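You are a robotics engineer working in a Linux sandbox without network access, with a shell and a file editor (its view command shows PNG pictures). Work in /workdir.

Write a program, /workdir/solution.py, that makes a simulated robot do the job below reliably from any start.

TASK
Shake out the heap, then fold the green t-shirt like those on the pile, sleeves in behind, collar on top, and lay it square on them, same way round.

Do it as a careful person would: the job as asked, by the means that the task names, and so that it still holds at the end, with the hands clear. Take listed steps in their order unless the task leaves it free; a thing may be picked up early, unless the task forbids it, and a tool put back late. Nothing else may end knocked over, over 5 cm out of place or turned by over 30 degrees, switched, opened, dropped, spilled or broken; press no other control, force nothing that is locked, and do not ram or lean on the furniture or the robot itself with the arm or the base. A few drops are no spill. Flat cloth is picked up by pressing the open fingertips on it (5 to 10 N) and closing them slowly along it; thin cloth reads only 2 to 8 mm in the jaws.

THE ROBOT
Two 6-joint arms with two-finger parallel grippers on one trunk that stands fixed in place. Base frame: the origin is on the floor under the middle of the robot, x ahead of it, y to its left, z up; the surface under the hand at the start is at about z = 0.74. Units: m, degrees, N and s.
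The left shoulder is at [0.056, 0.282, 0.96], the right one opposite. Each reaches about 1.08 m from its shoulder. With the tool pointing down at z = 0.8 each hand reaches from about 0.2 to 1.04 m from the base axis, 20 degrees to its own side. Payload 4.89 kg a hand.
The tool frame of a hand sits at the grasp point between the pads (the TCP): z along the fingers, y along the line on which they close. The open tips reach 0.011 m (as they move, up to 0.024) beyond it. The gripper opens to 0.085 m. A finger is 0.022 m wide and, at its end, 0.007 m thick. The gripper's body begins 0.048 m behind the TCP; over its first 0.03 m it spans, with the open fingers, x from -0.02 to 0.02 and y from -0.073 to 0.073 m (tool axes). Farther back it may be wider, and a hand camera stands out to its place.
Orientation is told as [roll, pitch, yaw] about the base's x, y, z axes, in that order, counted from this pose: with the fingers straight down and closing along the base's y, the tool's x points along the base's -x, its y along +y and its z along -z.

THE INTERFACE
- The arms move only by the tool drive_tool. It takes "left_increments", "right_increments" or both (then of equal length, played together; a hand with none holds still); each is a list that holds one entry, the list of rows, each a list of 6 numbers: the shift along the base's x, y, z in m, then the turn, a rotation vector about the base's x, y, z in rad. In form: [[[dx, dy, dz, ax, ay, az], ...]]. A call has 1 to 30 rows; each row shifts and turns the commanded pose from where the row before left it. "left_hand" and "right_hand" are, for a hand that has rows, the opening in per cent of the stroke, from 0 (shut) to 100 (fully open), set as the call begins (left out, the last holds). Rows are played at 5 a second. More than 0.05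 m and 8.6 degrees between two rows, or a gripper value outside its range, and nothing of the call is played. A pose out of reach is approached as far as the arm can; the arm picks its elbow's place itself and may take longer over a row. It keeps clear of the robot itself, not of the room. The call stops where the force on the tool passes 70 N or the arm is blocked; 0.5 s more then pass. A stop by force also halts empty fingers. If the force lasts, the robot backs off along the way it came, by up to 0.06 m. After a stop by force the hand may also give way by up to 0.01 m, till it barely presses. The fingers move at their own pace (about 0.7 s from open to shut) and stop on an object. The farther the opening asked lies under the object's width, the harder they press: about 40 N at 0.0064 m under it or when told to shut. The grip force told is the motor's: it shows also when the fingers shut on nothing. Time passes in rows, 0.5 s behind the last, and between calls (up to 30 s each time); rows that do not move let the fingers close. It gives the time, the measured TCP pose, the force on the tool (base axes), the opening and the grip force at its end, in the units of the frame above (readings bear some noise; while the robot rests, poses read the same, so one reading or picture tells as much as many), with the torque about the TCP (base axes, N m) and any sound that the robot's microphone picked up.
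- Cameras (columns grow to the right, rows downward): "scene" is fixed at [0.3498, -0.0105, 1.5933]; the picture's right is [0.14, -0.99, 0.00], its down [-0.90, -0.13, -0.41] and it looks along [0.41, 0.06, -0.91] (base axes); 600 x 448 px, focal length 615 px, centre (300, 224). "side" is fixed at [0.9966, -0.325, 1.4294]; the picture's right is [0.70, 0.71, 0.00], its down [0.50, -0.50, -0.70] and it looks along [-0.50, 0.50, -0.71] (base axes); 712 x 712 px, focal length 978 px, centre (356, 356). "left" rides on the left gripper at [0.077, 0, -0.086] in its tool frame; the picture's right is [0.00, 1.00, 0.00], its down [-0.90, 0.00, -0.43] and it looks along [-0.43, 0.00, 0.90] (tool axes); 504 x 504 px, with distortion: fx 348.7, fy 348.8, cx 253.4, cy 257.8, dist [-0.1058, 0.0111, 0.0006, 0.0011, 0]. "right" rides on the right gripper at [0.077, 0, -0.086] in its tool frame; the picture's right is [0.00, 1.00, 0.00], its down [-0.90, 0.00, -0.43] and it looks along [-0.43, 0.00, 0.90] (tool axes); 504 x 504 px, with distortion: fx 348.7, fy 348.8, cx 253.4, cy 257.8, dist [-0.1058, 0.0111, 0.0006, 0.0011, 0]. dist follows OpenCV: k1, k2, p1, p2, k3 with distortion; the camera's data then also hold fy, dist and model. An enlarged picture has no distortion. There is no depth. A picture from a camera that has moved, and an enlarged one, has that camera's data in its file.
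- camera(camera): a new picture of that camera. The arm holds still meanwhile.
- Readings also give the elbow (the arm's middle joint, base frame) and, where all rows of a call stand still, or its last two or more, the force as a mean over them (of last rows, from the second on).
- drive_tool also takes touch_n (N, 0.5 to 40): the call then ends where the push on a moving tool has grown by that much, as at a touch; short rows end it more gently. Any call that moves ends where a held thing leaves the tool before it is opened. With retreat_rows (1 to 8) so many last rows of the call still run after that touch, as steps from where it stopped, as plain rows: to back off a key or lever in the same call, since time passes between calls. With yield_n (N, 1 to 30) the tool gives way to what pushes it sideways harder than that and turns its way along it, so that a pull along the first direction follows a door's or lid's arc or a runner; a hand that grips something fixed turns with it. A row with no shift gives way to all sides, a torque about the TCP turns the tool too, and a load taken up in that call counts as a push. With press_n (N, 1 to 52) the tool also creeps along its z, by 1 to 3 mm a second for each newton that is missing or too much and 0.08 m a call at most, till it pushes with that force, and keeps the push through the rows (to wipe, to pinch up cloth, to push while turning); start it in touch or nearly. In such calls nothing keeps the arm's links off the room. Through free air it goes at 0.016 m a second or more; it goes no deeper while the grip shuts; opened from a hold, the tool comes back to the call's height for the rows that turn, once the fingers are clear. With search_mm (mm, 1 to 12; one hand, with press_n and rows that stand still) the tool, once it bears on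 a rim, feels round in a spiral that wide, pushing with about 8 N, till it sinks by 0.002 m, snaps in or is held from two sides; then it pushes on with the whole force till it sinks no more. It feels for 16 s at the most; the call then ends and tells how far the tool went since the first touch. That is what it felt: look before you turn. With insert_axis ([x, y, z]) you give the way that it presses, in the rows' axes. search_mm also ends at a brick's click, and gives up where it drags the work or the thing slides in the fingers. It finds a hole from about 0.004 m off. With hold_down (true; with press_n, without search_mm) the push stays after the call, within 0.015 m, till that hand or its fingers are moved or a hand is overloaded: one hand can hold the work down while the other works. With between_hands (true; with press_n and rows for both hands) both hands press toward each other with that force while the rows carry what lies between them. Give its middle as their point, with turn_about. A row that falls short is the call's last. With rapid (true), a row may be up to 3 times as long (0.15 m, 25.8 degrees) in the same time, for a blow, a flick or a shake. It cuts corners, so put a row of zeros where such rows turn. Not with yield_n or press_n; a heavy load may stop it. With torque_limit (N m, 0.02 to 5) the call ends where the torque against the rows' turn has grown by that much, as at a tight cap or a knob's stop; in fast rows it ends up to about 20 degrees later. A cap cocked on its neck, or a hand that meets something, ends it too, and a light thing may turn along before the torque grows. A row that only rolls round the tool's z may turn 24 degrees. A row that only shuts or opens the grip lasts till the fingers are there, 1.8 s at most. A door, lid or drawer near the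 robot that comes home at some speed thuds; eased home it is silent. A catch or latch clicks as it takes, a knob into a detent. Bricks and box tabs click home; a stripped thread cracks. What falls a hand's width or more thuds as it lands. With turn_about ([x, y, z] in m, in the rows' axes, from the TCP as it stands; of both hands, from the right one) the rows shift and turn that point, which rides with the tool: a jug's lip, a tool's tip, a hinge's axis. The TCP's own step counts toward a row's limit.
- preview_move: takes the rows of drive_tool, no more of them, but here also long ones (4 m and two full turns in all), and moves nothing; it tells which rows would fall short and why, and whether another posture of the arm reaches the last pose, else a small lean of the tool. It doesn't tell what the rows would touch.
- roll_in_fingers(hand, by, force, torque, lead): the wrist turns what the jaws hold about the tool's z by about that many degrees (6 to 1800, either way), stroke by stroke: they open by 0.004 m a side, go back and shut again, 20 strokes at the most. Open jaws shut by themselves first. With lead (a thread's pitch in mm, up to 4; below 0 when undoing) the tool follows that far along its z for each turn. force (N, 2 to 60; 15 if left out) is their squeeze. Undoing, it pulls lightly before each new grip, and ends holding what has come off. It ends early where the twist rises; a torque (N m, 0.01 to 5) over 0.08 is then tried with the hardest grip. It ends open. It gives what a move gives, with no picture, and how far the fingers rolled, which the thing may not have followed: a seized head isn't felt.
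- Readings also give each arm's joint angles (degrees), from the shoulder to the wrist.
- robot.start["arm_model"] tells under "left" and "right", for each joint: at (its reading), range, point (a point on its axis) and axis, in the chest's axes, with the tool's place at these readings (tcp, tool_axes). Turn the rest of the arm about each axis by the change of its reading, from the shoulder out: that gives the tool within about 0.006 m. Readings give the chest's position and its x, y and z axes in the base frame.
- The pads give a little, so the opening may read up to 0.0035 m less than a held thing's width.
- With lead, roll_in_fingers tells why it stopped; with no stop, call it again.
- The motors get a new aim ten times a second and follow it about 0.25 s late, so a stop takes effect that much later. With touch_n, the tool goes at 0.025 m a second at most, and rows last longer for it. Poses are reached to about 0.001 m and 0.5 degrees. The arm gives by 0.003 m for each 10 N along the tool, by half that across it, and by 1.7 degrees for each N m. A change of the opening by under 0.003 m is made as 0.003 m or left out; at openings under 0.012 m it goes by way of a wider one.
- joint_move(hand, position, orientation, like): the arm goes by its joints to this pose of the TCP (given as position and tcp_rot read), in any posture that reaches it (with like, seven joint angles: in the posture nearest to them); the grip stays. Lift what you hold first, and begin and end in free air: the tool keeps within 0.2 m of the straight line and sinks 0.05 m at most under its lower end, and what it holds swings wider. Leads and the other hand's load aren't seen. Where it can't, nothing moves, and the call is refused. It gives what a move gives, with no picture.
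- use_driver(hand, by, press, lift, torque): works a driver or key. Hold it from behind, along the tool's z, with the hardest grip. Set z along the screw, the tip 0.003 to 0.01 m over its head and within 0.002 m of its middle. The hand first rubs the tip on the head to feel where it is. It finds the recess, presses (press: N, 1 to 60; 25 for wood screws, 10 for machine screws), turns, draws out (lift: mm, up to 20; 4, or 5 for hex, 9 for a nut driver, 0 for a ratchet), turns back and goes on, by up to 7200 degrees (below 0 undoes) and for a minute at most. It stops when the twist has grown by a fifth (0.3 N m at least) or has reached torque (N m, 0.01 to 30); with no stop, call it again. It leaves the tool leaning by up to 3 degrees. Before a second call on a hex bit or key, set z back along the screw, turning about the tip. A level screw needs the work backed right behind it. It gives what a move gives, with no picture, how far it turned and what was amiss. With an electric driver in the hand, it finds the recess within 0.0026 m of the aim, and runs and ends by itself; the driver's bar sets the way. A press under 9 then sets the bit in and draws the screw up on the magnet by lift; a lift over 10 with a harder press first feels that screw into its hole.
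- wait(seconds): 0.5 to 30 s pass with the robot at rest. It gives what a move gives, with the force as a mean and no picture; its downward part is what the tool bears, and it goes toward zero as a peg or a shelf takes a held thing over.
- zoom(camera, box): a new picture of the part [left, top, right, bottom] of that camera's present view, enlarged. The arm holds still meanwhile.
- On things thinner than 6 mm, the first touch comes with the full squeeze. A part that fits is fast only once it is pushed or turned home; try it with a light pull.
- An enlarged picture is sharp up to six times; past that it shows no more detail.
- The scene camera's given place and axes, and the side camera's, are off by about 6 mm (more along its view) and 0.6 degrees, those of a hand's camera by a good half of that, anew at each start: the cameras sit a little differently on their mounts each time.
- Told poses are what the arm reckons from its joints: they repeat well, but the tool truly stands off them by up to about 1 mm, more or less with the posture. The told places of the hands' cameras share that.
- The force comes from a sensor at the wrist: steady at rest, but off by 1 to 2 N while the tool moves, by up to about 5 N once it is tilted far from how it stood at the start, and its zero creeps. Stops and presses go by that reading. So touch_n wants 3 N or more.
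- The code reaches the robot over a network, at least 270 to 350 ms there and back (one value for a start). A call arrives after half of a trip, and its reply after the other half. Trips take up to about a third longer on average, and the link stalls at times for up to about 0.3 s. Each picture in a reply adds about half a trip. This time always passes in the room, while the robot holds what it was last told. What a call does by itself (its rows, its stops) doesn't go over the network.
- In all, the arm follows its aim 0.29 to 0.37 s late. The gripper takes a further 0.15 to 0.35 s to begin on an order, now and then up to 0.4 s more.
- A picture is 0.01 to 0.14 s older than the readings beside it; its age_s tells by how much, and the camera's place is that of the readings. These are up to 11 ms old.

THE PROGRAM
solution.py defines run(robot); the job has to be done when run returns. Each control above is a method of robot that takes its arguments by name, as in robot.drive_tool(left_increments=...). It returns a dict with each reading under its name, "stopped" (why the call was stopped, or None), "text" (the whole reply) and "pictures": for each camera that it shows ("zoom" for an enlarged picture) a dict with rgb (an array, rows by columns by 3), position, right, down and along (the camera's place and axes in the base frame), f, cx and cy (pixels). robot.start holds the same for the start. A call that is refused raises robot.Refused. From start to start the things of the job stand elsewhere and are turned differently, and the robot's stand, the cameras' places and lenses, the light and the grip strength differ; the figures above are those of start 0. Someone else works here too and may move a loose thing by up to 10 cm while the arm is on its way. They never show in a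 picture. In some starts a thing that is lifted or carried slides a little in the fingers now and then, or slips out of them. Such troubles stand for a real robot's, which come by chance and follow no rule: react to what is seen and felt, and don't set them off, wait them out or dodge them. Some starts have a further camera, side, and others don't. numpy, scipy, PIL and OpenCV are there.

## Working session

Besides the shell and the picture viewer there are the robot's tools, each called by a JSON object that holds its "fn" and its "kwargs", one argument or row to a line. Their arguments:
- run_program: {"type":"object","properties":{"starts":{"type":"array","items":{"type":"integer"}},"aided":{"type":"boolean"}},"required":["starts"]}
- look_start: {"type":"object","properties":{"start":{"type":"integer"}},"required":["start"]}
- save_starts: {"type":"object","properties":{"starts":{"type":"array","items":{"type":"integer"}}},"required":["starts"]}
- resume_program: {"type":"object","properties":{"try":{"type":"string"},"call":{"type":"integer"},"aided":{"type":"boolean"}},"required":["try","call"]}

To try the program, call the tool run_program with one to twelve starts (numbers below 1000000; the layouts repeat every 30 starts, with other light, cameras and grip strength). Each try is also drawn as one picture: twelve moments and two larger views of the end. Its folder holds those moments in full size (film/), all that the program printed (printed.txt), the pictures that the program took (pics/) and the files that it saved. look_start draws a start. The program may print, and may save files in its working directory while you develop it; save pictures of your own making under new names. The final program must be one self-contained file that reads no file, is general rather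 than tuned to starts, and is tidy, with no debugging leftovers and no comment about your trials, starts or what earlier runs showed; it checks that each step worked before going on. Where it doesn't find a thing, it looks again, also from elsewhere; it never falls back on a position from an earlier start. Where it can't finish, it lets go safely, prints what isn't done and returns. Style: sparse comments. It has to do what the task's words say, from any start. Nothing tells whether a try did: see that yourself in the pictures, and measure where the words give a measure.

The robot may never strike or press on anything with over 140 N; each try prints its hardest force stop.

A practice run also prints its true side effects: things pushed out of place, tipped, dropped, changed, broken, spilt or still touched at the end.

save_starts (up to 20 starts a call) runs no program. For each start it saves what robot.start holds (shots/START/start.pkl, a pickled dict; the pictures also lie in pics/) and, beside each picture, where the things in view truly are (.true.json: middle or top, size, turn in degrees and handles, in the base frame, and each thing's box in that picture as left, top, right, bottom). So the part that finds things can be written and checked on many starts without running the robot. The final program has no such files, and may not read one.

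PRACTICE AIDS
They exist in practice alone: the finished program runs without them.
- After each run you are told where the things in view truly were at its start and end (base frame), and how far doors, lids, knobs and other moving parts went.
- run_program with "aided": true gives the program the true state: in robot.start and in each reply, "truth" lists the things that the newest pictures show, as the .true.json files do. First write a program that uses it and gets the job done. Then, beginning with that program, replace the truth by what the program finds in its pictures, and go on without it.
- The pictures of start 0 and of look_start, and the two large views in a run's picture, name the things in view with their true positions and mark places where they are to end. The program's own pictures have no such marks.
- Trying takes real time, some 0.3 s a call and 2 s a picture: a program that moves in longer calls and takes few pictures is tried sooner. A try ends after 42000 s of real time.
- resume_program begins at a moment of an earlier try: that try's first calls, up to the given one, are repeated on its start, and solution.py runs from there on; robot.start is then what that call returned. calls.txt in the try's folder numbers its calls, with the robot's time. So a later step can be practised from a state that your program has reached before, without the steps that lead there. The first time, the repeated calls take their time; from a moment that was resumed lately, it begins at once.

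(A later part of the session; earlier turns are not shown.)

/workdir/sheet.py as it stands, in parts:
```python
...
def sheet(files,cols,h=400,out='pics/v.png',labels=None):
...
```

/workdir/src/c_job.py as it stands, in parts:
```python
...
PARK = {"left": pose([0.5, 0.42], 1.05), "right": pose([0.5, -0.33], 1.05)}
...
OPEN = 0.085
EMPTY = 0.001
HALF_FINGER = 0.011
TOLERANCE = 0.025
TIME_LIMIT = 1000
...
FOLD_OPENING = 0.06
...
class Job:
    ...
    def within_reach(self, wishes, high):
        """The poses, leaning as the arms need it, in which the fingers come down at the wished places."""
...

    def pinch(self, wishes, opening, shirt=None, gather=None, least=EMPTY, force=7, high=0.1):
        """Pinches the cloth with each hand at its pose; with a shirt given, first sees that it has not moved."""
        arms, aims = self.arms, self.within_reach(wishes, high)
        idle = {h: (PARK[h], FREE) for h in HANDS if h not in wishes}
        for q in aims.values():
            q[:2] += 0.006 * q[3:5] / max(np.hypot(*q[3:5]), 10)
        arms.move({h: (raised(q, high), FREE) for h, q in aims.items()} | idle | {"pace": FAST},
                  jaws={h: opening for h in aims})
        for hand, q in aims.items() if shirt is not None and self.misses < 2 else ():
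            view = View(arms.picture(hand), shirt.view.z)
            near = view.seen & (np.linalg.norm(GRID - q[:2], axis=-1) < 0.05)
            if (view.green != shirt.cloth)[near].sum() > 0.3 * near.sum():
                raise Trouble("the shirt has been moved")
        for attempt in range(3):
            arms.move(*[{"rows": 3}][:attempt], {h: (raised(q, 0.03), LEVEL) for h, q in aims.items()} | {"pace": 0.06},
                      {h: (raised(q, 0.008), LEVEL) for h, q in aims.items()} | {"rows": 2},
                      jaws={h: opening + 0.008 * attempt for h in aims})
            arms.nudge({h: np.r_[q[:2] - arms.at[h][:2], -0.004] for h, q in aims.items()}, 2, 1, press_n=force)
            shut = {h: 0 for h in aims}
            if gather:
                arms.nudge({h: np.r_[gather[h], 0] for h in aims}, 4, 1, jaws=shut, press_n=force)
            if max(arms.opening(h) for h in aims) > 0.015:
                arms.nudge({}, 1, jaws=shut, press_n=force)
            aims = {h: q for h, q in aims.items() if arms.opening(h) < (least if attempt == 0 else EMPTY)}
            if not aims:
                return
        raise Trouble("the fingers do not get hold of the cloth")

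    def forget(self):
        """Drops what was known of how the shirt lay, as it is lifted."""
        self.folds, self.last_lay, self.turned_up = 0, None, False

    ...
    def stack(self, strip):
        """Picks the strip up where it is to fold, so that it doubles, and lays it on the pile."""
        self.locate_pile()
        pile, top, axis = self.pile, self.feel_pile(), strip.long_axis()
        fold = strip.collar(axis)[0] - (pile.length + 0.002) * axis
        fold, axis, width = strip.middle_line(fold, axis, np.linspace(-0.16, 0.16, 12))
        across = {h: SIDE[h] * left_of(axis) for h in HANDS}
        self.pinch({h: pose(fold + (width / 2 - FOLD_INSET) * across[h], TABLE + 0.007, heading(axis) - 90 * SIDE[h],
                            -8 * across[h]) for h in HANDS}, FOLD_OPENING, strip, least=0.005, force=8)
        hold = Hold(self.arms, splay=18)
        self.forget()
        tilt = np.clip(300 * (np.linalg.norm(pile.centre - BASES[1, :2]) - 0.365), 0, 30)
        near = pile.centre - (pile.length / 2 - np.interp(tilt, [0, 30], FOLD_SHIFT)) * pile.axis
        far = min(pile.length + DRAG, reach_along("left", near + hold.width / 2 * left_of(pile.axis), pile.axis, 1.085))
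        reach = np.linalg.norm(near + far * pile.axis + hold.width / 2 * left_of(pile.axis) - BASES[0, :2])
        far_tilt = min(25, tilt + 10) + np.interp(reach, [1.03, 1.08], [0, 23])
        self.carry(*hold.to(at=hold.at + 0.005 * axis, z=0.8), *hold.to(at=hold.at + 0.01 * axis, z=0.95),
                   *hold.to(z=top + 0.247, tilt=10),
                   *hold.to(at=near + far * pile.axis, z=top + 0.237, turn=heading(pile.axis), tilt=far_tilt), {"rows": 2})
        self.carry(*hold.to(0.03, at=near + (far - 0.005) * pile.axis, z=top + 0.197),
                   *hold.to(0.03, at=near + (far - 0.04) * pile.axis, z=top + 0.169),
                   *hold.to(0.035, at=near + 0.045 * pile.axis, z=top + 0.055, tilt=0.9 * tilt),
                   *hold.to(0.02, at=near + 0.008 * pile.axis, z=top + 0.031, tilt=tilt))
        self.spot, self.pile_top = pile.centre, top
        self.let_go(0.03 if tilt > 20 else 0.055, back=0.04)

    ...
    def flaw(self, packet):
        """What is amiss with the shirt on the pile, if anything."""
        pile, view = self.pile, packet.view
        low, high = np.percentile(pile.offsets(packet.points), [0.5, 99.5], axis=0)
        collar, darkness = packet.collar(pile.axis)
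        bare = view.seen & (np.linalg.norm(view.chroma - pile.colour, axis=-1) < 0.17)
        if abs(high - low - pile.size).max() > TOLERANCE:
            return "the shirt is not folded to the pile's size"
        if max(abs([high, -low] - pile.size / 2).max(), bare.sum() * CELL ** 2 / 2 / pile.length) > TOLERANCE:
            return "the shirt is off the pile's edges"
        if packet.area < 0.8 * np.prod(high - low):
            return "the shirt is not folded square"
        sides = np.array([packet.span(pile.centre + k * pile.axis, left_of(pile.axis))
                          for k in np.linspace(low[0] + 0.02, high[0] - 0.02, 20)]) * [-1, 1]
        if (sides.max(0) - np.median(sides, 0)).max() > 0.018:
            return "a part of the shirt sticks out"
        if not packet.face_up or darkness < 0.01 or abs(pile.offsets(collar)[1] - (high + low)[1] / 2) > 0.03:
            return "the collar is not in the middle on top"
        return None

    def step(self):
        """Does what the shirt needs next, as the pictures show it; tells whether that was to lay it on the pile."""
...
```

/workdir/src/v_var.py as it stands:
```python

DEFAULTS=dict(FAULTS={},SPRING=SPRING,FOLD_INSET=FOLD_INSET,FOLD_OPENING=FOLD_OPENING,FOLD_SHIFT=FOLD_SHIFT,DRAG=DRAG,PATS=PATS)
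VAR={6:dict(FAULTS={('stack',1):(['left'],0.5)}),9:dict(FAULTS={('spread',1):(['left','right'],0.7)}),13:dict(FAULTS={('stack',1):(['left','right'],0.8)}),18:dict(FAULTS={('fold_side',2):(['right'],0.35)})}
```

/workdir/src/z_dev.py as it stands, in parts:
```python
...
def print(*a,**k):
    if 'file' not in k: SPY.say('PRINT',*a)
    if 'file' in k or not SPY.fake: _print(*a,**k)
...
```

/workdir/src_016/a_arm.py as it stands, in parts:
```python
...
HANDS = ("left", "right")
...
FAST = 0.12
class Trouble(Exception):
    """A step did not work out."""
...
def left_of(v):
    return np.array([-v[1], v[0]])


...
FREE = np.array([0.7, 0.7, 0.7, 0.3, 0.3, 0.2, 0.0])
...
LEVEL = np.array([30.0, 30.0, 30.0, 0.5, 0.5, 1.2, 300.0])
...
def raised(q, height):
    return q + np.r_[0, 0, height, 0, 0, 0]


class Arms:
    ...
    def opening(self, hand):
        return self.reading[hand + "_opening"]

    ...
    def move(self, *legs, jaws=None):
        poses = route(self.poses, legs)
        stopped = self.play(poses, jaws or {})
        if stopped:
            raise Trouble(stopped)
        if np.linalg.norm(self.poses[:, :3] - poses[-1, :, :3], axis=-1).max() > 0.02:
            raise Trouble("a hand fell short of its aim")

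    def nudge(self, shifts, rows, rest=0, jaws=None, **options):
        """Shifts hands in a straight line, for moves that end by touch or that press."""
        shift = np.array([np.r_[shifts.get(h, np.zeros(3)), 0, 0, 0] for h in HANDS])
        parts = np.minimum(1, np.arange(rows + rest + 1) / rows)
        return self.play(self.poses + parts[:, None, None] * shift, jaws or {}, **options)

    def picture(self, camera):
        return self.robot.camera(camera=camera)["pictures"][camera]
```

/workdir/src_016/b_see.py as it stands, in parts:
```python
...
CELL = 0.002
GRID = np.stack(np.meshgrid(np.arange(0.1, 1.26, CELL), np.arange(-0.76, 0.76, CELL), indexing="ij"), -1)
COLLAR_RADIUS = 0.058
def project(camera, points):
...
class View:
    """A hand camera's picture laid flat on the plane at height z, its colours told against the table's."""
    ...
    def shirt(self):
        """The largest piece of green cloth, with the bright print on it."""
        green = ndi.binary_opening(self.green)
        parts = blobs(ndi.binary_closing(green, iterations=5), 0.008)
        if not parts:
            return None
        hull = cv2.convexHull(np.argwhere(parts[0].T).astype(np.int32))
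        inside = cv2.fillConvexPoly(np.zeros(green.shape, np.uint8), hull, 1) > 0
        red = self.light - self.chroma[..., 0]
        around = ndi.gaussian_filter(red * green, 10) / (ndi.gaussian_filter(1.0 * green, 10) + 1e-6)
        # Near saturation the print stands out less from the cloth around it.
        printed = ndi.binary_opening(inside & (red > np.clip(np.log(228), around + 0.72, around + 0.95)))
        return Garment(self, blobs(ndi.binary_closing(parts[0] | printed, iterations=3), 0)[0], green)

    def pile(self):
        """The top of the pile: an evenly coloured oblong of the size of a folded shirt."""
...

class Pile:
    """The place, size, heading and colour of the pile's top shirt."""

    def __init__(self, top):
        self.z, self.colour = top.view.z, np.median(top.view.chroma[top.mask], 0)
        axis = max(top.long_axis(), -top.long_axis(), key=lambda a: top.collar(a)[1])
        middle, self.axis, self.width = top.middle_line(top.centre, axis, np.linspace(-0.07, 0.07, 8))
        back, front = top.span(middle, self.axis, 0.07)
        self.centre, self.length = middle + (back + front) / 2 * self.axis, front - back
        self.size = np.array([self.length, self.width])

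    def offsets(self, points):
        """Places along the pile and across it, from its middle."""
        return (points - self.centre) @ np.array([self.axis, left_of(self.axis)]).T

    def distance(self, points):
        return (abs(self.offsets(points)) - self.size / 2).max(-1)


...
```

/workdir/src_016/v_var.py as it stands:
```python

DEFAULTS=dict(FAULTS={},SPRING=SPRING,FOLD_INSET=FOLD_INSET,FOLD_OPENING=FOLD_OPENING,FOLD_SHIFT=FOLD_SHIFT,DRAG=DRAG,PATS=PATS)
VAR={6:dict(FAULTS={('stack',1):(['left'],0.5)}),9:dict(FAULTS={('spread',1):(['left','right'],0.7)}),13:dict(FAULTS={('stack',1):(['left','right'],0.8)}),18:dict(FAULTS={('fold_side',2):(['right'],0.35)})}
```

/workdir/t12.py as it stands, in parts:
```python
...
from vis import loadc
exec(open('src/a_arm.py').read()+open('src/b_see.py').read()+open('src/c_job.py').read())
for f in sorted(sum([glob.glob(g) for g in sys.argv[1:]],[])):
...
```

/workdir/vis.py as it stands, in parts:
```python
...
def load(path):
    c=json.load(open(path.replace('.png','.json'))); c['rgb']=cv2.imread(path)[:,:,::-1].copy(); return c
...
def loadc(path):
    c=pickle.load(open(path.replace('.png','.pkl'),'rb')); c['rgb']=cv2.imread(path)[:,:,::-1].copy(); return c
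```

View /workdir/pics/v.png

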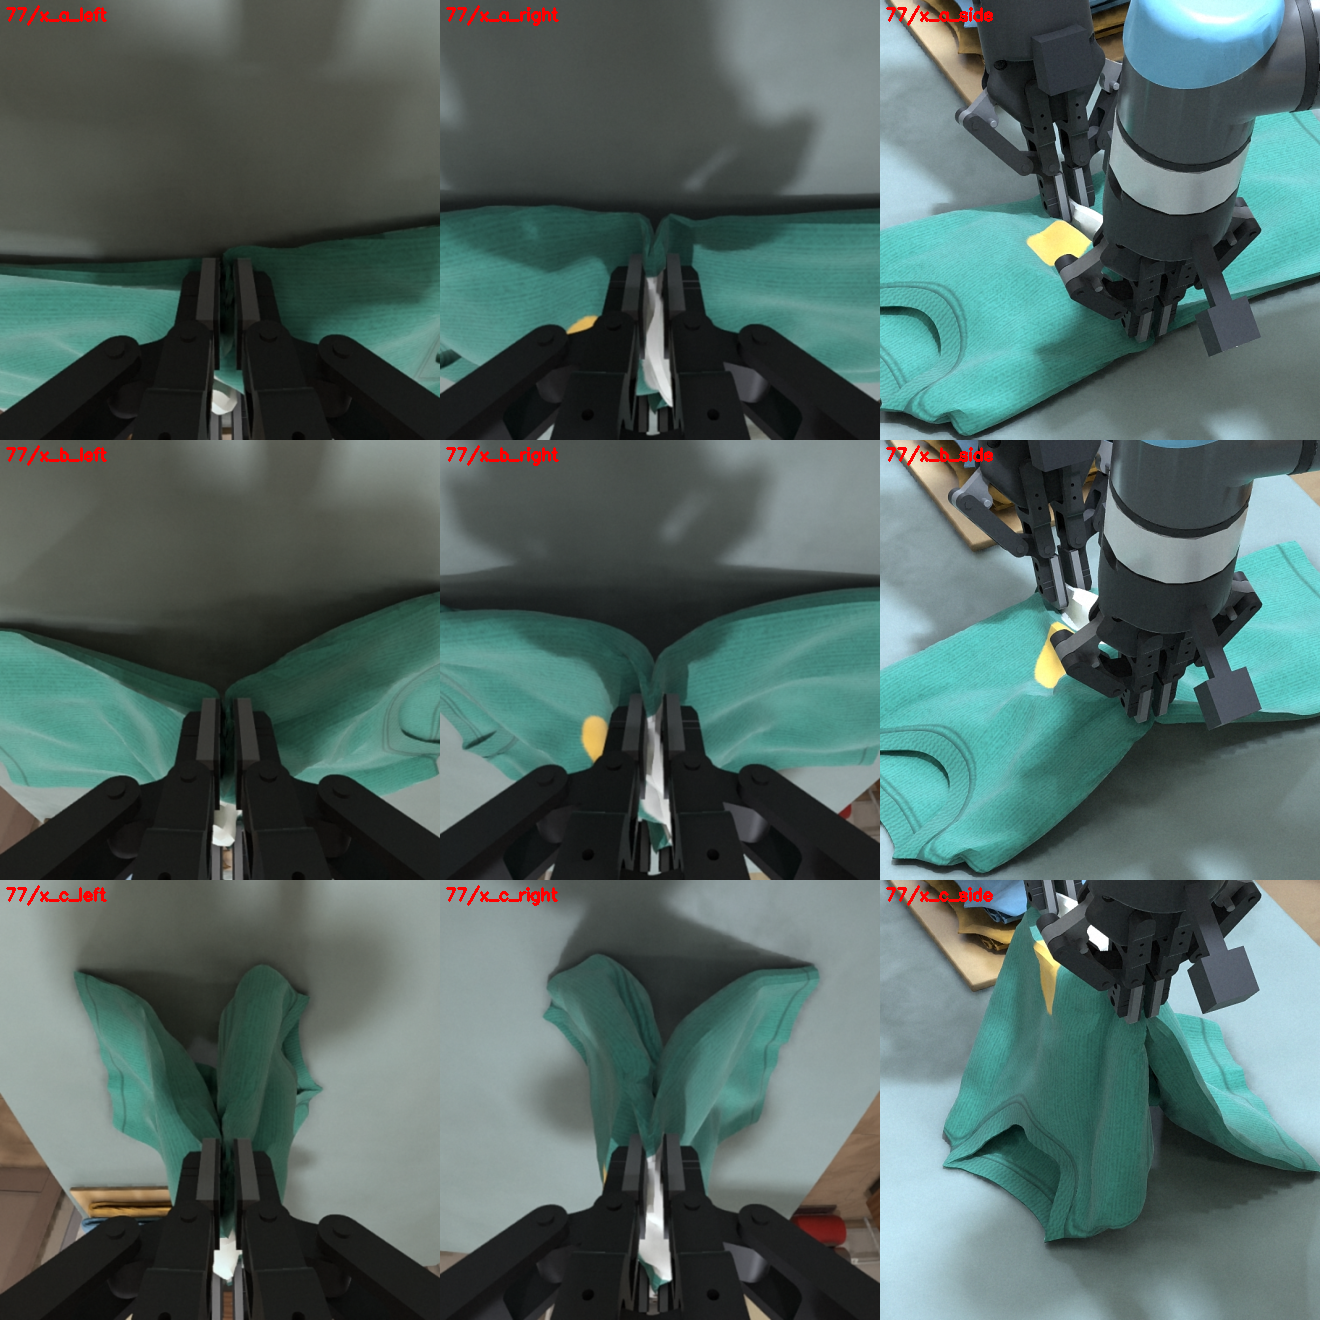

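```bash
cd /workdir && python3 - <<'EOF'
s=open('src/c_job.py').read()
old=s[s.index('    def pinch(self'):s.index('    def forget(self')]
new='''    def pinch(self, wishes, opening, shirt=None, gather=None, edgeward=None, force=7, high=0.1):
        """Pinches the cloth with each hand at its pose; with a shirt given, first sees that it has not moved.

        With edgeward, a hand that has not caught all layers tries again that much nearer to the edge.
        """
        arms, aims = self.arms, self.within_reach(wishes, high)
        idle = {h: (PARK[h], FREE) for h in HANDS if h not in wishes}
        for q in aims.values():
            q[:2] += 0.006 * q[3:5] / max(np.hypot(*q[3:5]), 10)
        arms.move({h: (raised(q, high), FREE) for h, q in aims.items()} | idle | {"pace": FAST},
                  jaws={h: opening for h in aims})
        for hand, q in aims.items() if shirt is not None and self.misses < 2 else ():
            view = View(arms.picture(hand), shirt.view.z)
            near = view.seen & (np.linalg.norm(GRID - q[:2], axis=-1) < 0.05)
            if (view.green != shirt.cloth)[near].sum() > 0.3 * near.sum():
                raise Trouble("the shirt has been moved")
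        for attempt in range(3):
            arms.move(*[{"rows": 3}][:attempt], {h: (raised(q, 0.03), LEVEL) for h, q in aims.items()} | {"pace": 0.06},
                      {h: (raised(q, 0.008), LEVEL) for h, q in aims.items()} | {"rows": 2},
                      jaws={h: opening * (1 + attempt / 3) for h in aims})
            arms.nudge({h: np.r_[q[:2] - arms.at[h][:2], -0.004] for h, q in aims.items()}, 2, 1, press_n=force)
            shut = {h: 0 for h in aims}
            if gather:
                arms.nudge({h: np.r_[gather[h], 0] for h in aims}, 4, 1, jaws=shut, press_n=force)
            if max(arms.opening(h) for h in aims) > 0.015:
                arms.nudge({}, 1, jaws=shut, press_n=force)
            aims = {h: q for h, q in aims.items() if arms.opening(h) < (ALL_LAYERS if edgeward else EMPTY)}
            if not aims:
                return
            for hand, q in aims.items() if edgeward else ():
                q[:2] += edgeward[hand]
            force, edgeward = 10, None
        raise Trouble("the fingers do not get hold of the cloth")

'''
s=s.replace(old,new)
s=s.replace("EMPTY = 0.001\n","EMPTY = 0.001\nALL_LAYERS = 0.005\n")
s=s.replace("""                            -8 * across[h]) for h in HANDS}, FOLD_OPENING, strip, least=0.005, force=8)""",
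"""                            -8 * across[h]) for h in HANDS}, FOLD_OPENING, strip,
                   edgeward={h: 0.008 * across[h] for h in HANDS}, force=8)""")
open('src/c_job.py','w').write(s)
EOF
grep -n "least" src/c_job.py; cat t12.py; cat meas.py; cat vis.py
```

```text
"""flaw() on recorded end pictures"""
import glob,numpy as np,cv2,sys,pickle,types
from vis import loadc
exec(open('src/a_arm.py').read()+open('src/b_see.py').read()+open('src/c_job.py').read())
for f in sorted(sum([glob.glob(g) for g in sys.argv[1:]],[])):
    d=f.rsplit('/',1)[0]; j=Job.__new__(Job); pile=j.pile=Pile.__new__(Pile); vars(pile).update(pickle.load(open(d+'/pile.pkl','rb')))
    g=View(loadc(f),pile.z+0.028).shirt(); low, high = np.percentile(pile.offsets(g.points), [0.5, 99.5], axis=0)
    sides = np.array([g.span(pile.centre + k * pile.axis, left_of(pile.axis)) for k in np.linspace(low[0] + 0.02, high[0] - 0.02, 20)]) * [-1, 1]
    print(f[5:],(1e3*(sides.max(0) - np.median(sides, 0))).round(),'over %.0f'%(1e3*np.percentile(abs(pile.offsets(g.points)[:,1])-pile.width/2,99.5)),'fill %.2f'%(g.area/np.prod(high-low)),j.flaw(g))
"""meas.py RUN : end states in the true pile's frame"""
import sys,glob,cv2,pickle,numpy as np
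from vis import *
from sheet import sheet
import lay
from scipy import ndimage as ndi
def frame(c,pc,yaw,z,half=0.17,res=0.001):
    u=lay.dirv(yaw); v=np.array([-u[1],u[0]]); a=np.arange(half,-half,-res); A,B=np.meshgrid(a,a,indexing='ij')
    P=pc+A[...,None]*u+B[...,None]*v
    uv=np.nan_to_num(project(c,np.concatenate([P,np.full(A.shape+(1,),z)],-1)),nan=-10).astype(np.float32)
    return cv2.remap(c['rgb'],uv[...,0],uv[...,1],cv2.INTER_LINEAR),A,B,u,v
def green(im):
    l=np.log(cv2.GaussianBlur(im.astype(np.float32),(0,0),1)+4); ch=l[...,1:2]-l[...,::2]
    g=(abs(ch-[0.05,0.08]).max(-1)<0.13)&(im[...,1]>60); ch=ch-np.median(ch[g],0)
    m=ndi.binary_opening((ch[...,0]>0.27)&(ch[...,1]>-0.07),iterations=2); lab,n=ndi.label(m); k=1+np.argmax(np.bincount(lab.ravel())[1:])
    return lab==k
def one(f,z=0.808):
    c=loadc(f); no=int(f.split('_start')[1].split('/')[0]); T={t['name']:t for t in c.get('truth') or []}
    if 'folded blue t-shirt' in T: b=T['folded blue t-shirt']; pc,yaw=np.array(b['centre'][:2]),b['yaw']+90
    else: L=lay.layout(no%30); pc,yaw=L['pc'],L['yaw']
    im,A,B,u,v=frame(c,pc,yaw,z); m=green(im); a,b=A[m],B[m]
    w=lambda lo,hi:(B[m&(A>lo)&(A<hi)].max(),B[m&(A>lo)&(A<hi)].min())
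    s='%3d far %+.0f near %+.0f left %+.0f right %+.0f | L %.0f W %.0f | widths %s'%(no,1e3*(a.max()-.1145),1e3*(-a.min()-.1145),1e3*(b.max()-.0945),1e3*(-b.min()-.0945),1e3*np.ptp(a),1e3*np.ptp(b),
        ' '.join('%.0f'%(1e3*np.subtract(*w(k-.005,k+.005))) for k in (.06,.02,-.03,-.09)))
    im=im[:,:,::-1].copy(); px=lambda a,b:(int((0.17-b)*1000),int((0.17-a)*1000))
    cv2.rectangle(im,px(.1145,.0945),px(-.1145,-.0945),(0,0,255),1)
    if 'green t-shirt' in T:
        g=T['green t-shirt']; loc=lambda p:((np.array(p[:2])-pc)@u,(np.array(p[:2])-pc)@v)
        for p in g['corners']: cv2.circle(im,px(*loc(p)),3,(255,0,255),-1)
        for p in g['own_corners']: cv2.circle(im,px(*loc(p)),3,(255,255,0),-1)
        cv2.circle(im,px(*loc(g['neck'])),3,(0,255,255),-1)
        s+=' | top %.3f open %.2f neck %s corners %s'%(g['top_z'],g['lies_open'],(1e3*np.array(loc(g['neck']))).round().astype(int),[tuple(int(round(1e3*x)) for x in loc(p)) for p in g['corners']])
    print(s); return im,str(no)
if __name__=='__main__':
    fs=sorted(glob.glob(f'runs/{sys.argv[1]}/c*_{sys.argv[2] if len(sys.argv)>2 else "top_right"}.png'),key=lambda f:(int(f.split('_start')[1].split('/')[0]),f))
    out=[one(f) for f in fs]; sheet([o[0][25:-25,25:-25].copy() for o in out],int(sys.argv[3]) if len(sys.argv)>3 else 4,290,labels=[f.split("_start")[1][:-10] for f in fs])
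import numpy as np, cv2
def project(c,P):
    d=P-np.asarray(c['position'])
    z=d@np.asarray(c['along']); z=np.where(z>1e-3,z,np.nan)
    x=d@np.asarray(c['right'])/z; y=d@np.asarray(c['down'])/z
    if 'dist' in c:
        k1,k2,p1,p2,k3=c['dist']; r2=x*x+y*y
        g=1+k1*r2+k2*r2*r2+k3*r2**3
        g=np.where(r2<1.6,g,np.nan)
        x,y=x*g+2*p1*x*y+p2*(r2+2*x*x), y*g+p1*(r2+2*y*y)+2*p2*x*y
    return np.stack([c['cx']+c['f']*x,c['cy']+c.get('fy',c['f'])*y],-1)
def top(c,z=0.74,x0=0.1,x1=1.4,y0=-0.8,y1=0.9,res=0.004):
    xs=np.arange(x1,x0,-res); ys=np.arange(y1,y0,-res)
    X,Y=np.meshgrid(xs,ys,indexing='ij')
    uv=np.nan_to_num(project(c,np.stack([X,Y,np.full_like(X,z)],-1)),nan=-10).astype(np.float32)
    return cv2.remap(c['rgb'],uv[...,0],uv[...,1],cv2.INTER_LINEAR)
import json
def load(path):
    c=json.load(open(path.replace('.png','.json'))); c['rgb']=cv2.imread(path)[:,:,::-1].copy(); return c
def grid(im,x1,y1,res,step=0.05):
    im=im[:,:,::-1].copy(); H,W=im.shape[:2]
    for x in np.arange(np.floor(x1/step)*step,x1-H*res,-step):
        r=int(round((x1-x)/res)); cv2.line(im,(0,r),(10,r),(0,255,255),1); cv2.putText(im,'%.2f'%x,(12,r+4),0,0.35,(0,255,255),1)
        for y in np.arange(np.floor(y1/step)*step,y1-W*res,-step):
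            cv2.circle(im,(int(round((y1-y)/res)),r),1,(0,255,255),-1)
    for y in np.arange(np.floor(y1/step)*step,y1-W*res,-step):
        c=int(round((y1-y)/res)); cv2.line(im,(c,0),(c,10),(0,255,255),1); cv2.putText(im,'%.2f'%y,(c-12,22),0,0.35,(0,255,255),1)
    return im
import pickle
def loadc(path):
    c=pickle.load(open(path.replace('.png','.pkl'),'rb')); c['rgb']=cv2.imread(path)[:,:,::-1].copy(); return c
```

```bash
cd /workdir && cat > t16.py <<'EOF'
"""crease measure on recorded end pictures"""
import glob,numpy as np,cv2,sys,pickle
from vis import loadc
from sheet import sheet
exec(open('src/a_arm.py').read()+open('src/b_see.py').read()+open('src/c_job.py').read())
out=[]
for d in sorted(sum([glob.glob('runs/%s_*'%g) for g in sys.argv[1:]],[])):
    fs=sorted(glob.glob(d+'/c*square_up_right.png'))
    if not fs or not glob.glob(d+'/pile.pkl'): continue
    f=fs[-1]; j=Job.__new__(Job); pile=j.pile=Pile.__new__(Pile); vars(pile).update(pickle.load(open(d+'/pile.pkl','rb')))
    g=View(loadc(f),pile.z+0.028).shirt()
    if g is None: continue
    collar,dark=g.collar(pile.axis); L=g.view.light
    inner=ndi.binary_erosion(g.cloth,iterations=3)
    w=ndi.gaussian_filter(1.0*inner,4); around=ndi.gaussian_filter(L*inner,4)/(w+1e-6)
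    rest=inner&(np.linalg.norm(GRID-collar,axis=-1)>COLLAR_RADIUS+0.008)
    dev=(L-around)[rest]
    try: fl=j.flaw(g)
    except Trouble as e: fl=str(e)
    row=(d[5:],dark,dev.std(),(dev<-0.1).sum()*4,(dev<-0.2).sum()*4,fl)
    P=pile.centre+np.arange(.14,-.14,-.001)[:,None,None]*pile.axis+np.arange(.12,-.12,-.001)[None,:,None]*left_of(pile.axis)
    c=g.view.camera; u,v=project(c,np.concatenate([P,np.full(P.shape[:2]+(1,),g.view.z)],-1))
    im=cv2.remap(c['rgb'],u.astype('f4'),v.astype('f4'),1)[:,:,::-1].copy()
    out.append((row,im))
out.sort(key=lambda o:-o[0][2])
for r,_ in out: print('%s dark %.3f std %.3f a1 %d a2 %d %s'%r)
sheet([o[1] for o in out[:24]],6,280,labels=['%s %.3f'%(o[0][0].replace('start',''),o[0][2]) for o in out[:24]])
EOF
OMP_NUM_THREADS=1 python3 t16.py 013 014 015 016
```

```text
016_start77 dark 0.021 std 0.047 a1 436 a2 200 None
016_start66 dark 0.024 std 0.036 a1 408 a2 40 None
015_start54 dark 0.038 std 0.035 a1 288 a2 44 None
016_start67 dark 0.035 std 0.029 a1 32 a2 0 None
015_start53 dark 0.034 std 0.028 a1 32 a2 0 None
015_start33 dark 0.033 std 0.027 a1 56 a2 0 None
015_start38 dark 0.039 std 0.026 a1 24 a2 0 None
015_start49 dark 0.040 std 0.026 a1 44 a2 0 None
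015_start35 dark 0.037 std 0.025 a1 32 a2 0 None
016_start69 dark 0.038 std 0.025 a1 20 a2 0 None
016_start71 dark 0.034 std 0.025 a1 0 a2 0 None
015_start42 dark 0.039 std 0.024 a1 128 a2 28 None
015_start52 dark 0.040 std 0.024 a1 0 a2 0 None
016_start62 dark 0.022 std 0.024 a1 0 a2 0 None
016_start76 dark 0.040 std 0.022 a1 0 a2 0 None
016_start64 dark 0.029 std 0.022 a1 0 a2 0 None
015_start31 dark 0.024 std 0.021 a1 0 a2 0 None
015_start40 dark 0.040 std 0.021 a1 0 a2 0 None
015_start50 dark 0.021 std 0.020 a1 4 a2 0 None
015_start44 dark 0.039 std 0.019 a1 0 a2 0 None
016_start81 dark 0.039 std 0.019 a1 0 a2 0 None
016_start60 dark 0.040 std 0.018 a1 0 a2 0 None
```

View /workdir/pics/v.png

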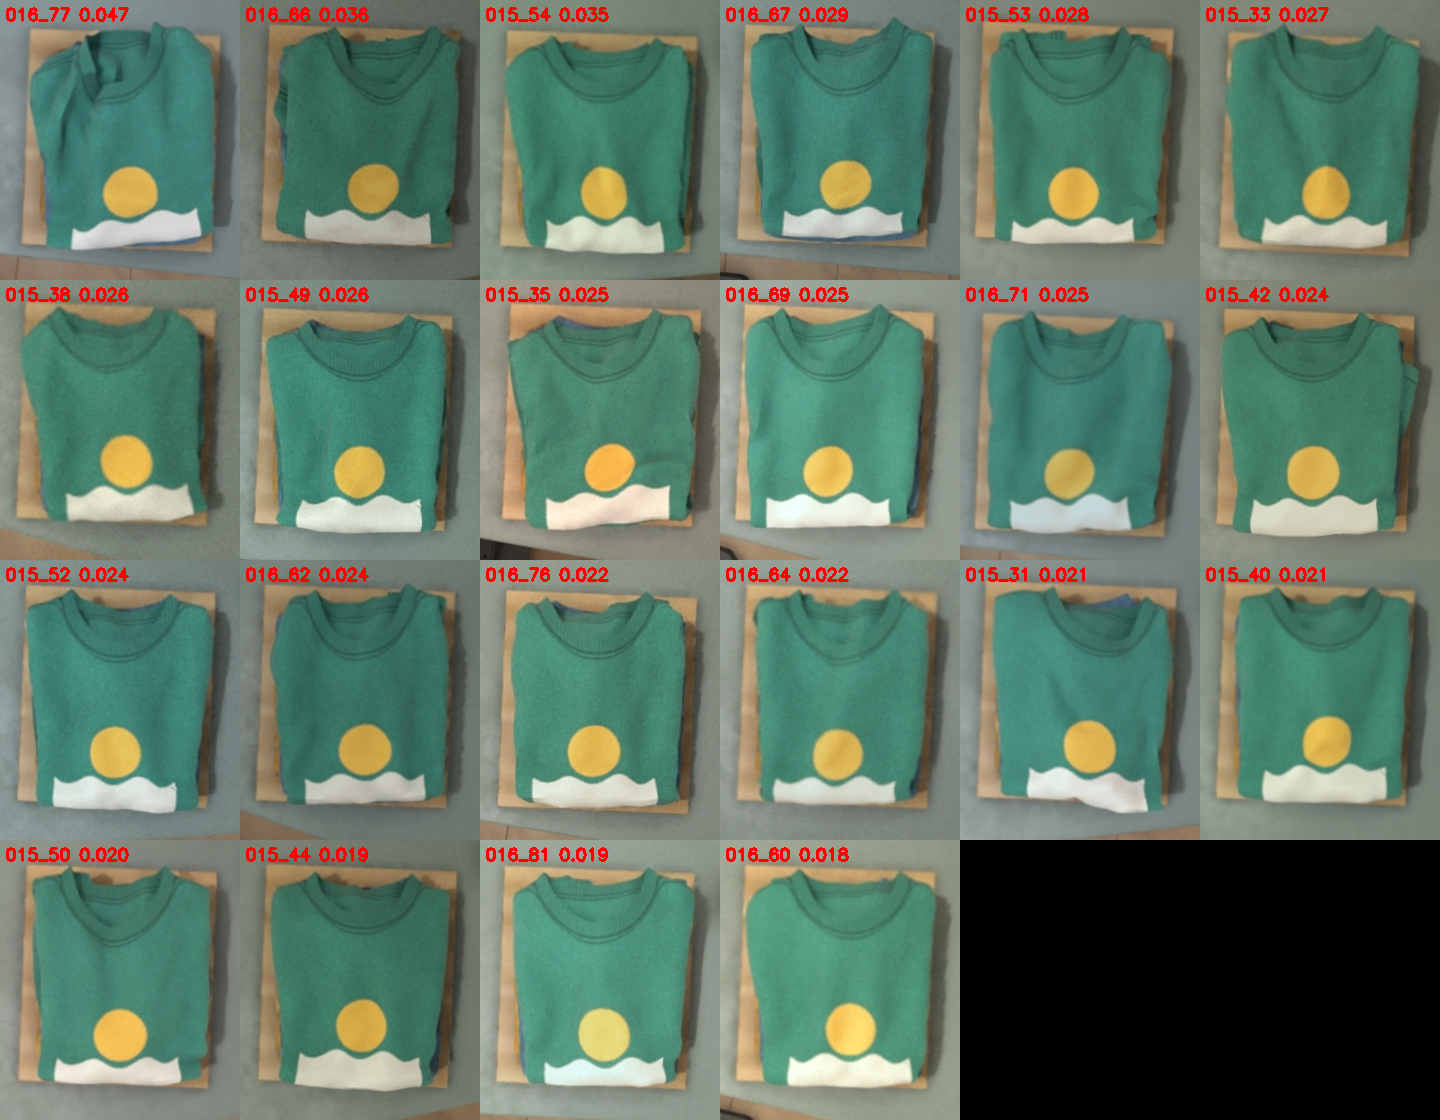

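```bash
cd /workdir && ls runs/014_start*/ | head -80 | grep png | tail -12; ls runs/013_start*/ | grep png | tail -8; ls runs/012_start*/ | grep png | tail -6; ls runs/01[0-4]*/pile.pkl | wc -l
```

```text
c24__right.png
c25_top0_right.png
c26_top1_right.png
c27_top2_right.png
c28_low_right.png
film.png
c01_survey_right.png
c02_survey_right.png
c03_survey_right.png
c04_survey_right.png
c05_heap_left.png
c06_heap_left.png
c16_strip_left.png
c17_stack_right.png
c18_pinch_left.png
c19_pinch_right.png
c20__right.png
c21_top_right.png
c22_low_right.png
film.png
c01_top_right.png
c02_top_side.png
c03_low_right.png
film.png
27
```

```bash
cd /workdir && python3 - <<'EOF'
s=open('t16.py').read()
s=s.replace("fs=sorted(glob.glob(d+'/c*square_up_right.png'))","fs=sorted(glob.glob(d+'/c*square_up_right.png')+glob.glob(d+'/c*_top*_right.png'))")
s=s.replace("iterations=3)\n    w=","iterations=5)\n    w=")
s=s.replace("out.sort(key=lambda o:-o[0][2])","out.sort(key=lambda o:-o[0][3])").replace("(dev<-0.1)","(dev<-0.15)")
s=s.replace("vars(pile).update(pickle.load(open(d+'/pile.pkl','rb')))","vars(pile).update(pickle.load(open(d+'/pile.pkl','rb'))); pile.size=np.array([pile.length,pile.width]); vars(pile).setdefault('colour',np.array([9,9]))")
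s=s.replace("'%s %.3f'%(o[0][0].replace('start',''),o[0][2])","'%s %d'%(o[0][0].replace('start',''),o[0][3])")
open('t16.py','w').write(s)
EOF
OMP_NUM_THREADS=1 python3 t16.py 010 011 013 014 015 016
```

```text
013_start4 dark 0.040 std 0.057 a1 508 a2 300 a part of the shirt sticks out
016_start77 dark 0.021 std 0.049 a1 288 a2 192 None
013_start7 dark 0.039 std 0.039 a1 224 a2 156 None
013_start2 dark 0.032 std 0.037 a1 184 a2 128 None
014_start27 dark 0.039 std 0.041 a1 120 a2 96 None
013_start26 dark 0.040 std 0.035 a1 80 a2 52 None
016_start66 dark 0.024 std 0.034 a1 48 a2 12 None
015_start42 dark 0.039 std 0.021 a1 20 a2 12 None
013_start19 dark 0.040 std 0.026 a1 4 a2 0 None
010_start0 dark 0.029 std 0.019 a1 0 a2 0 None
011_start0 dark 0.040 std 0.017 a1 0 a2 0 None
013_start15 dark 0.037 std 0.017 a1 0 a2 0 None
013_start16 dark 0.040 std 0.019 a1 0 a2 0 None
013_start20 dark 0.039 std 0.021 a1 0 a2 0 None
013_start28 dark 0.031 std 0.025 a1 0 a2 0 None
013_start3 dark 0.039 std 0.019 a1 0 a2 0 None
013_start6 dark 0.034 std 0.017 a1 0 a2 0 None
013_start9 dark 0.034 std 0.017 a1 0 a2 0 None
014_start11 dark 0.027 std 0.024 a1 0 a2 0 None
014_start13 dark 0.018 std 0.022 a1 0 a2 0 None
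014_start15 dark 0.024 std 0.022 a1 0 a2 0 None
014_start18 dark 0.034 std 0.018 a1 0 a2 0 None
014_start23 dark 0.028 std 0.019 a1 0 a2 0 None
014_start24 dark 0.038 std 0.024 a1 0 a2 0 None
014_start25 dark 0.020 std 0.028 a1 0 a2 0 None
014_start26 dark 0.032 std 0.024 a1 0 a2 0 None
014_start29 dark 0.017 std 0.024 a1 0 a2 0 None
014_start4 dark 0.039 std 0.019 a1 0 a2 0 None
014_start5 dark 0.024 std 0.026 a1 0 a2 0 None
015_start31 dark 0.024 std 0.021 a1 0 a2 0 None
015_start33 dark 0.033 std 0.027 a1 0 a2 0 None
015_start35 dark 0.037 std 0.025 a1 0 a2 0 None
015_start38 dark 0.039 std 0.025 a1 0 a2 0 None
015_start40 dark 0.040 std 0.021 a1 0 a2 0 None
015_start44 dark 0.039 std 0.018 a1 0 a2 0 None
015_start49 dark 0.040 std 0.023 a1 0 a2 0 None
015_start50 dark 0.021 std 0.019 a1 0 a2 0 None
015_start52 dark 0.040 std 0.022 a1 0 a2 0 None
015_start53 dark 0.034 std 0.026 a1 0 a2 0 None
015_start54 dark 0.038 std 0.029 a1 0 a2 0 None
016_start60 dark 0.040 std 0.018 a1 0 a2 0 None
016_start62 dark 0.022 std 0.023 a1 0 a2 0 None
016_start64 dark 0.029 std 0.020 a1 0 a2 0 None
016_start67 dark 0.035 std 0.030 a1 0 a2 0 None
016_start69 dark 0.038 std 0.022 a1 0 a2 0 None
016_start71 dark 0.034 std 0.026 a1 0 a2 0 None
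016_start76 dark 0.040 std 0.022 a1 0 a2 0 None
016_start81 dark 0.039 std 0.018 a1 0 a2 0 None
```

View /workdir/pics/v.png

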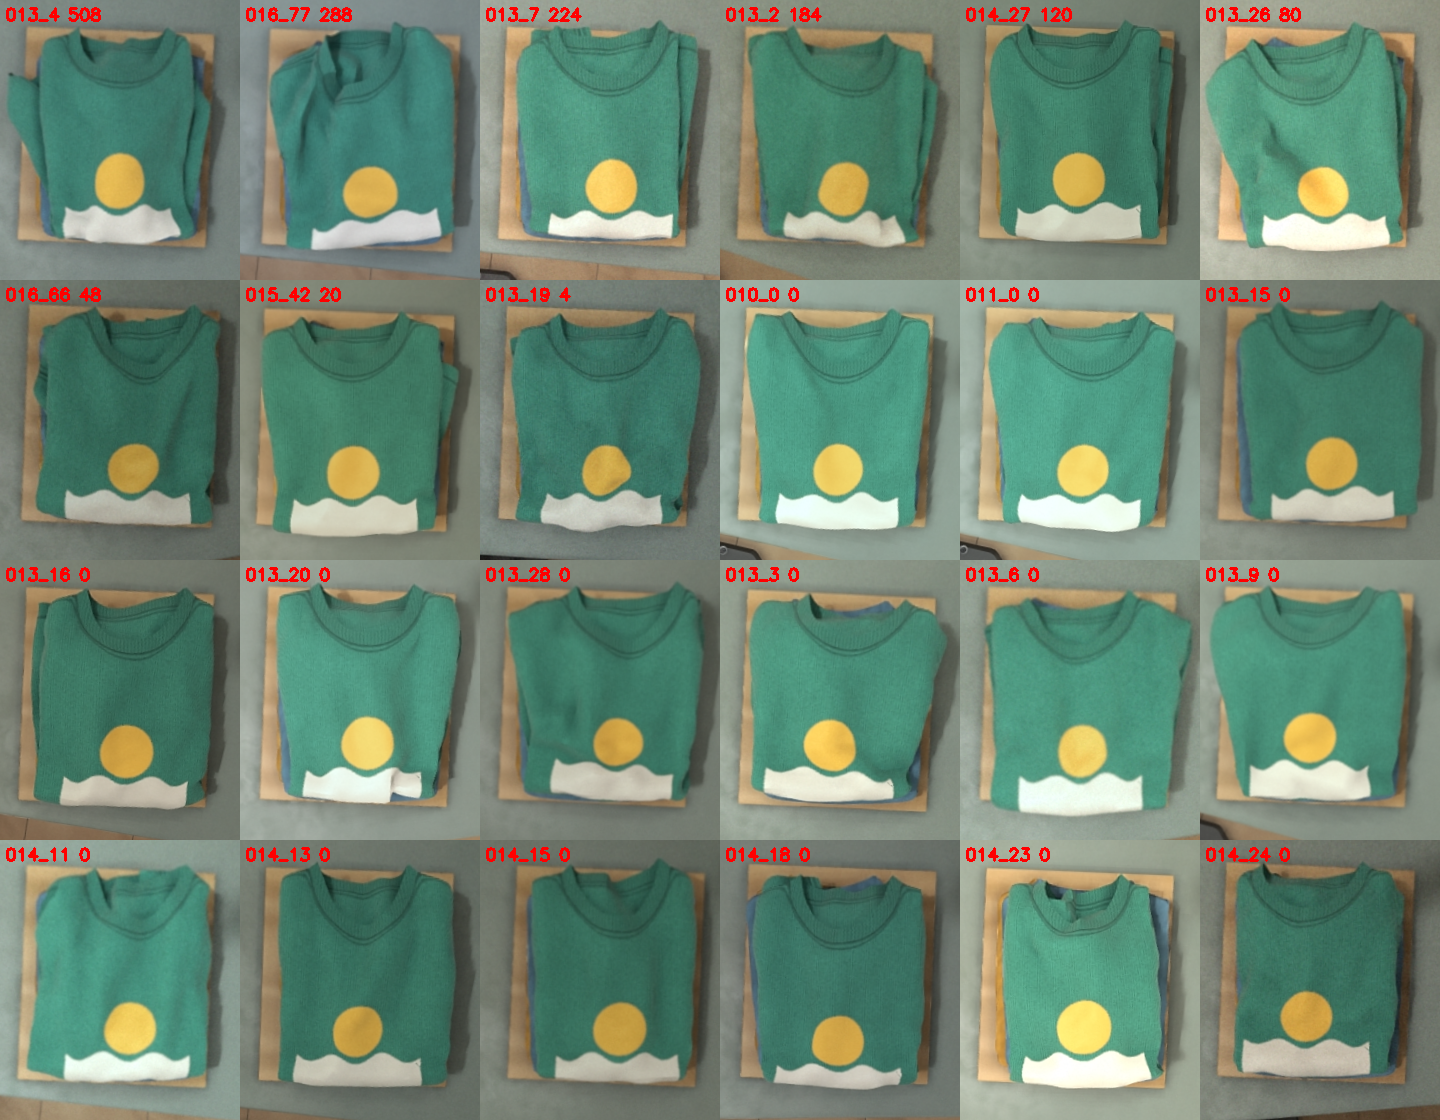

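```bash
cd /workdir && python3 - <<'EOF'
s=open('src/b_see.py').read()
s=s.replace('''

class Pile:''','''
    def creases(self, collar):
        """The area of the dark lines that folds cast on the cloth, away from the collar."""
        inner, light = 1.0 * ndi.binary_erosion(self.cloth, iterations=5), self.view.light
        around = ndi.gaussian_filter(light * inner, 4) / (ndi.gaussian_filter(inner, 4) + 1e-6)
        away = np.linalg.norm(GRID - collar, axis=-1) > COLLAR_RADIUS + 0.008
        return inner[away & (light < around - 0.15)].sum() * CELL ** 2


class Pile:''')
open('src/b_see.py','w').write(s)
s=open('src/c_job.py').read()
s=s.replace('''            return "the collar is not in the middle on top"
''','''            return "the collar is not in the middle on top"
        if packet.creases(collar) > 1.6e-4:
            return "the shirt is creased"
''')
open('src/c_job.py','w').write(s)
open('src/v_var.py','w').write('''
DEFAULTS=dict(FAULTS={})
VAR={}
''')
EOF
export OMP_NUM_THREADS=1; python3 t16.py 013 016 | head -8; ./build.sh a_arm b_see c_job v_var; nproc; (python3 dry4.py 0 1 2 3 4 5 6 7 8 9 & python3 dry4.py 10 11 12 13 14 15 16 17 18 19 & python3 dry4.py 20 21 22 23 24 25 26 27 28 29; wait) 2>&1 | cut -c1-260
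```

```text
013_start4 dark 0.040 std 0.057 a1 508 a2 300 a part of the shirt sticks out
016_start77 dark 0.021 std 0.049 a1 288 a2 192 the shirt is creased
013_start7 dark 0.039 std 0.039 a1 224 a2 156 the shirt is creased
013_start2 dark 0.032 std 0.037 a1 184 a2 128 the shirt is creased
013_start26 dark 0.040 std 0.035 a1 80 a2 52 None
016_start66 dark 0.024 std 0.034 a1 48 a2 12 None
013_start19 dark 0.040 std 0.026 a1 4 a2 0 None
013_start15 dark 0.037 std 0.017 a1 0 a2 0 None
1
20 t 158 calls 92 cpu 6.8 down.up.flat.half.strip.done  [] ['FLAW None size [-4. 10.] edges [-6.  8.  1.  2.]', 'PRINT undone: None']
0 t 156 calls 90 cpu 6.5 down.up.flat.half.strip.done  [] ['FLAW None size [-4. 10.] edges [-5.  8.  1.  2.]', 'PRINT undone: None']
10 t 155 calls 90 cpu 6.5 down.up.flat.half.strip.done  [] ['FLAW None size [-4.  8.] edges [-5.  7.  1.  1.]', 'PRINT undone: None']
1 t 160 calls 94 cpu 6.8 down.up.flat.half.strip.done  [] ['FLAW None size [-5. 10.] edges [-6.  8.  1.  2.]', 'PRINT undone: None']
11 t 139 calls 81 cpu 6.0 up.flat.half.strip.done  [] ['FLAW None size [-5.  9.] edges [-6.  8.  1.  1.]', 'PRINT undone: None']
21 t 159 calls 94 cpu 6.9 down.up.flat.half.strip.done  [] ['FLAW None size [-5.  8.] edges [-5.  7.  1.  1.]', 'PRINT undone: None']
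22 t 156 calls 90 cpu 6.2 down.up.flat.half.strip.done  [] ['FLAW None size [-4.  9.] edges [-6.  8.  1.  2.]', 'PRINT undone: None']
12 t 134 calls 77 cpu 5.4 up.flat.half.strip.done  [] ['FLAW None size [-6.  8.] edges [-6.  7.  0.  1.]', 'PRINT undone: None']
2 t 157 calls 92 cpu 6.6 down.up.flat.half.strip.done  [] ['FLAW None size [-4.  9.] edges [-5.  8.  1.  2.]', 'PRINT undone: None']
23 t 137 calls 81 cpu 6.3 up.flat.half.strip.done  [] ['FLAW None size [-4. 10.] edges [-6.  8.  1.  2.]', 'PRINT undone: None']
13 t 137 calls 81 cpu 6.2 up.flat.half.strip.done  [] ['FLAW None size [-4. 10.] edges [-5.  8.  1.  2.]', 'PRINT undone: None']
3 t 161 calls 94 cpu 7.2 down.up.flat.half.strip.done  [] ['FLAW None size [-6. 10.] edges [-7.  8.  1.  1.]', 'PRINT undone: None']
24 t 138 calls 81 cpu 6.2 up.flat.half.strip.done  [] ['FLAW None size [-4.  9.] edges [ 0.  8. -5.  1.]', 'PRINT undone: None']
14 t 134 calls 77 cpu 5.7 up.flat.half.strip.done  [] ['FLAW None size [-4. 10.] edges [-5.  8.  1.  2.]', 'PRINT undone: None']
25 t 134 calls 77 cpu 5.4 up.flat.half.strip.done  [] ['FLAW None size [-4. 10.] edges [-5.  7.  1.  2.]', 'PRINT undone: None']
4 t 134 calls 77 cpu 5.6 up.flat.half.strip.done  [] ['FLAW None size [-4. 11.] edges [-5.  8.  1.  3.]', 'PRINT undone: None']
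15 t 134 calls 77 cpu 5.5 up.flat.half.strip.done  [] ['FLAW None size [-3.  9.] edges [-5.  7.  1.  2.]', 'PRINT undone: None']
5 t 138 calls 81 cpu 6.1 up.flat.half.strip.done  [] ['FLAW None size [-4.  9.] edges [ 1.  7. -5.  2.]', 'PRINT undone: None']
26 t 138 calls 81 cpu 6.2 up.flat.half.strip.done  [] ['FLAW None size [-4. 10.] edges [ 0.  8. -5.  2.]', 'PRINT undone: None']
16 t 139 calls 81 cpu 6.1 up.flat.half.strip.done  [] ['FLAW None size [-5. 11.] edges [-6.  8.  1.  3.]', 'PRINT undone: None']
6 t 138 calls 81 cpu 6.3 up.flat.half.strip.done  [] ['FLAW None size [-4. 10.] edges [ 1.  8. -5.  2.]', 'PRINT undone: None']
27 t 134 calls 77 cpu 5.6 up.flat.half.strip.done  [] ['FLAW None size [-4.  9.] edges [-6.  8.  1.  1.]', 'PRINT undone: None']
7 t 134 calls 77 cpu 5.7 up.flat.half.strip.done  [] ['FLAW None size [-4. 10.] edges [-5.  8.  1.  2.]', 'PRINT undone: None']
17 t 157 calls 92 cpu 6.8 down.up.flat.half.strip.done  [] ['FLAW None size [-4.  8.] edges [-5.  7.  1.  1.]', 'PRINT undone: None']
28 t 138 calls 81 cpu 6.3 up.flat.half.strip.done  [] ['FLAW None size [-4. 10.] edges [ 0.  8. -5.  2.]', 'PRINT undone: None']
8 t 160 calls 94 cpu 7.2 down.up.flat.half.strip.done  [] ['FLAW None size [-4. 10.] edges [-6.  8.  1.  2.]', 'PRINT undone: None']
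18 t 136 calls 79 cpu 6.2 up.flat.half.strip.done  [] ['FLAW None size [-4. 11.] edges [-5.  8.  0.  2.]', 'PRINT undone: None']
29 t 134 calls 77 cpu 5.6 up.flat.half.strip.done  [] ['FLAW None size [-4.  9.] edges [-6.  8.  1.  1.]', 'PRINT undone: None']
9 t 135 calls 77 cpu 5.6 up.flat.half.strip.done  [] ['FLAW None size [-4.  8.] edges [-5.  7.  1.  1.]', 'PRINT undone: None']
19 t 138 calls 81 cpu 6.0 up.flat.half.strip.done  [] ['FLAW None size [-5. 10.] edges [-0.  8. -5.  2.]', 'PRINT undone: None']
```

```bash
cd /workdir && rm -rf src_020 && cp -r src src_020 && cat src/a_arm.py src/b_see.py src/c_job.py > solution.py && python3 -c "import ast;ast.parse(open('solution.py').read())" && wc solution.py
```

```text
  994  6526 50743 solution.py
```

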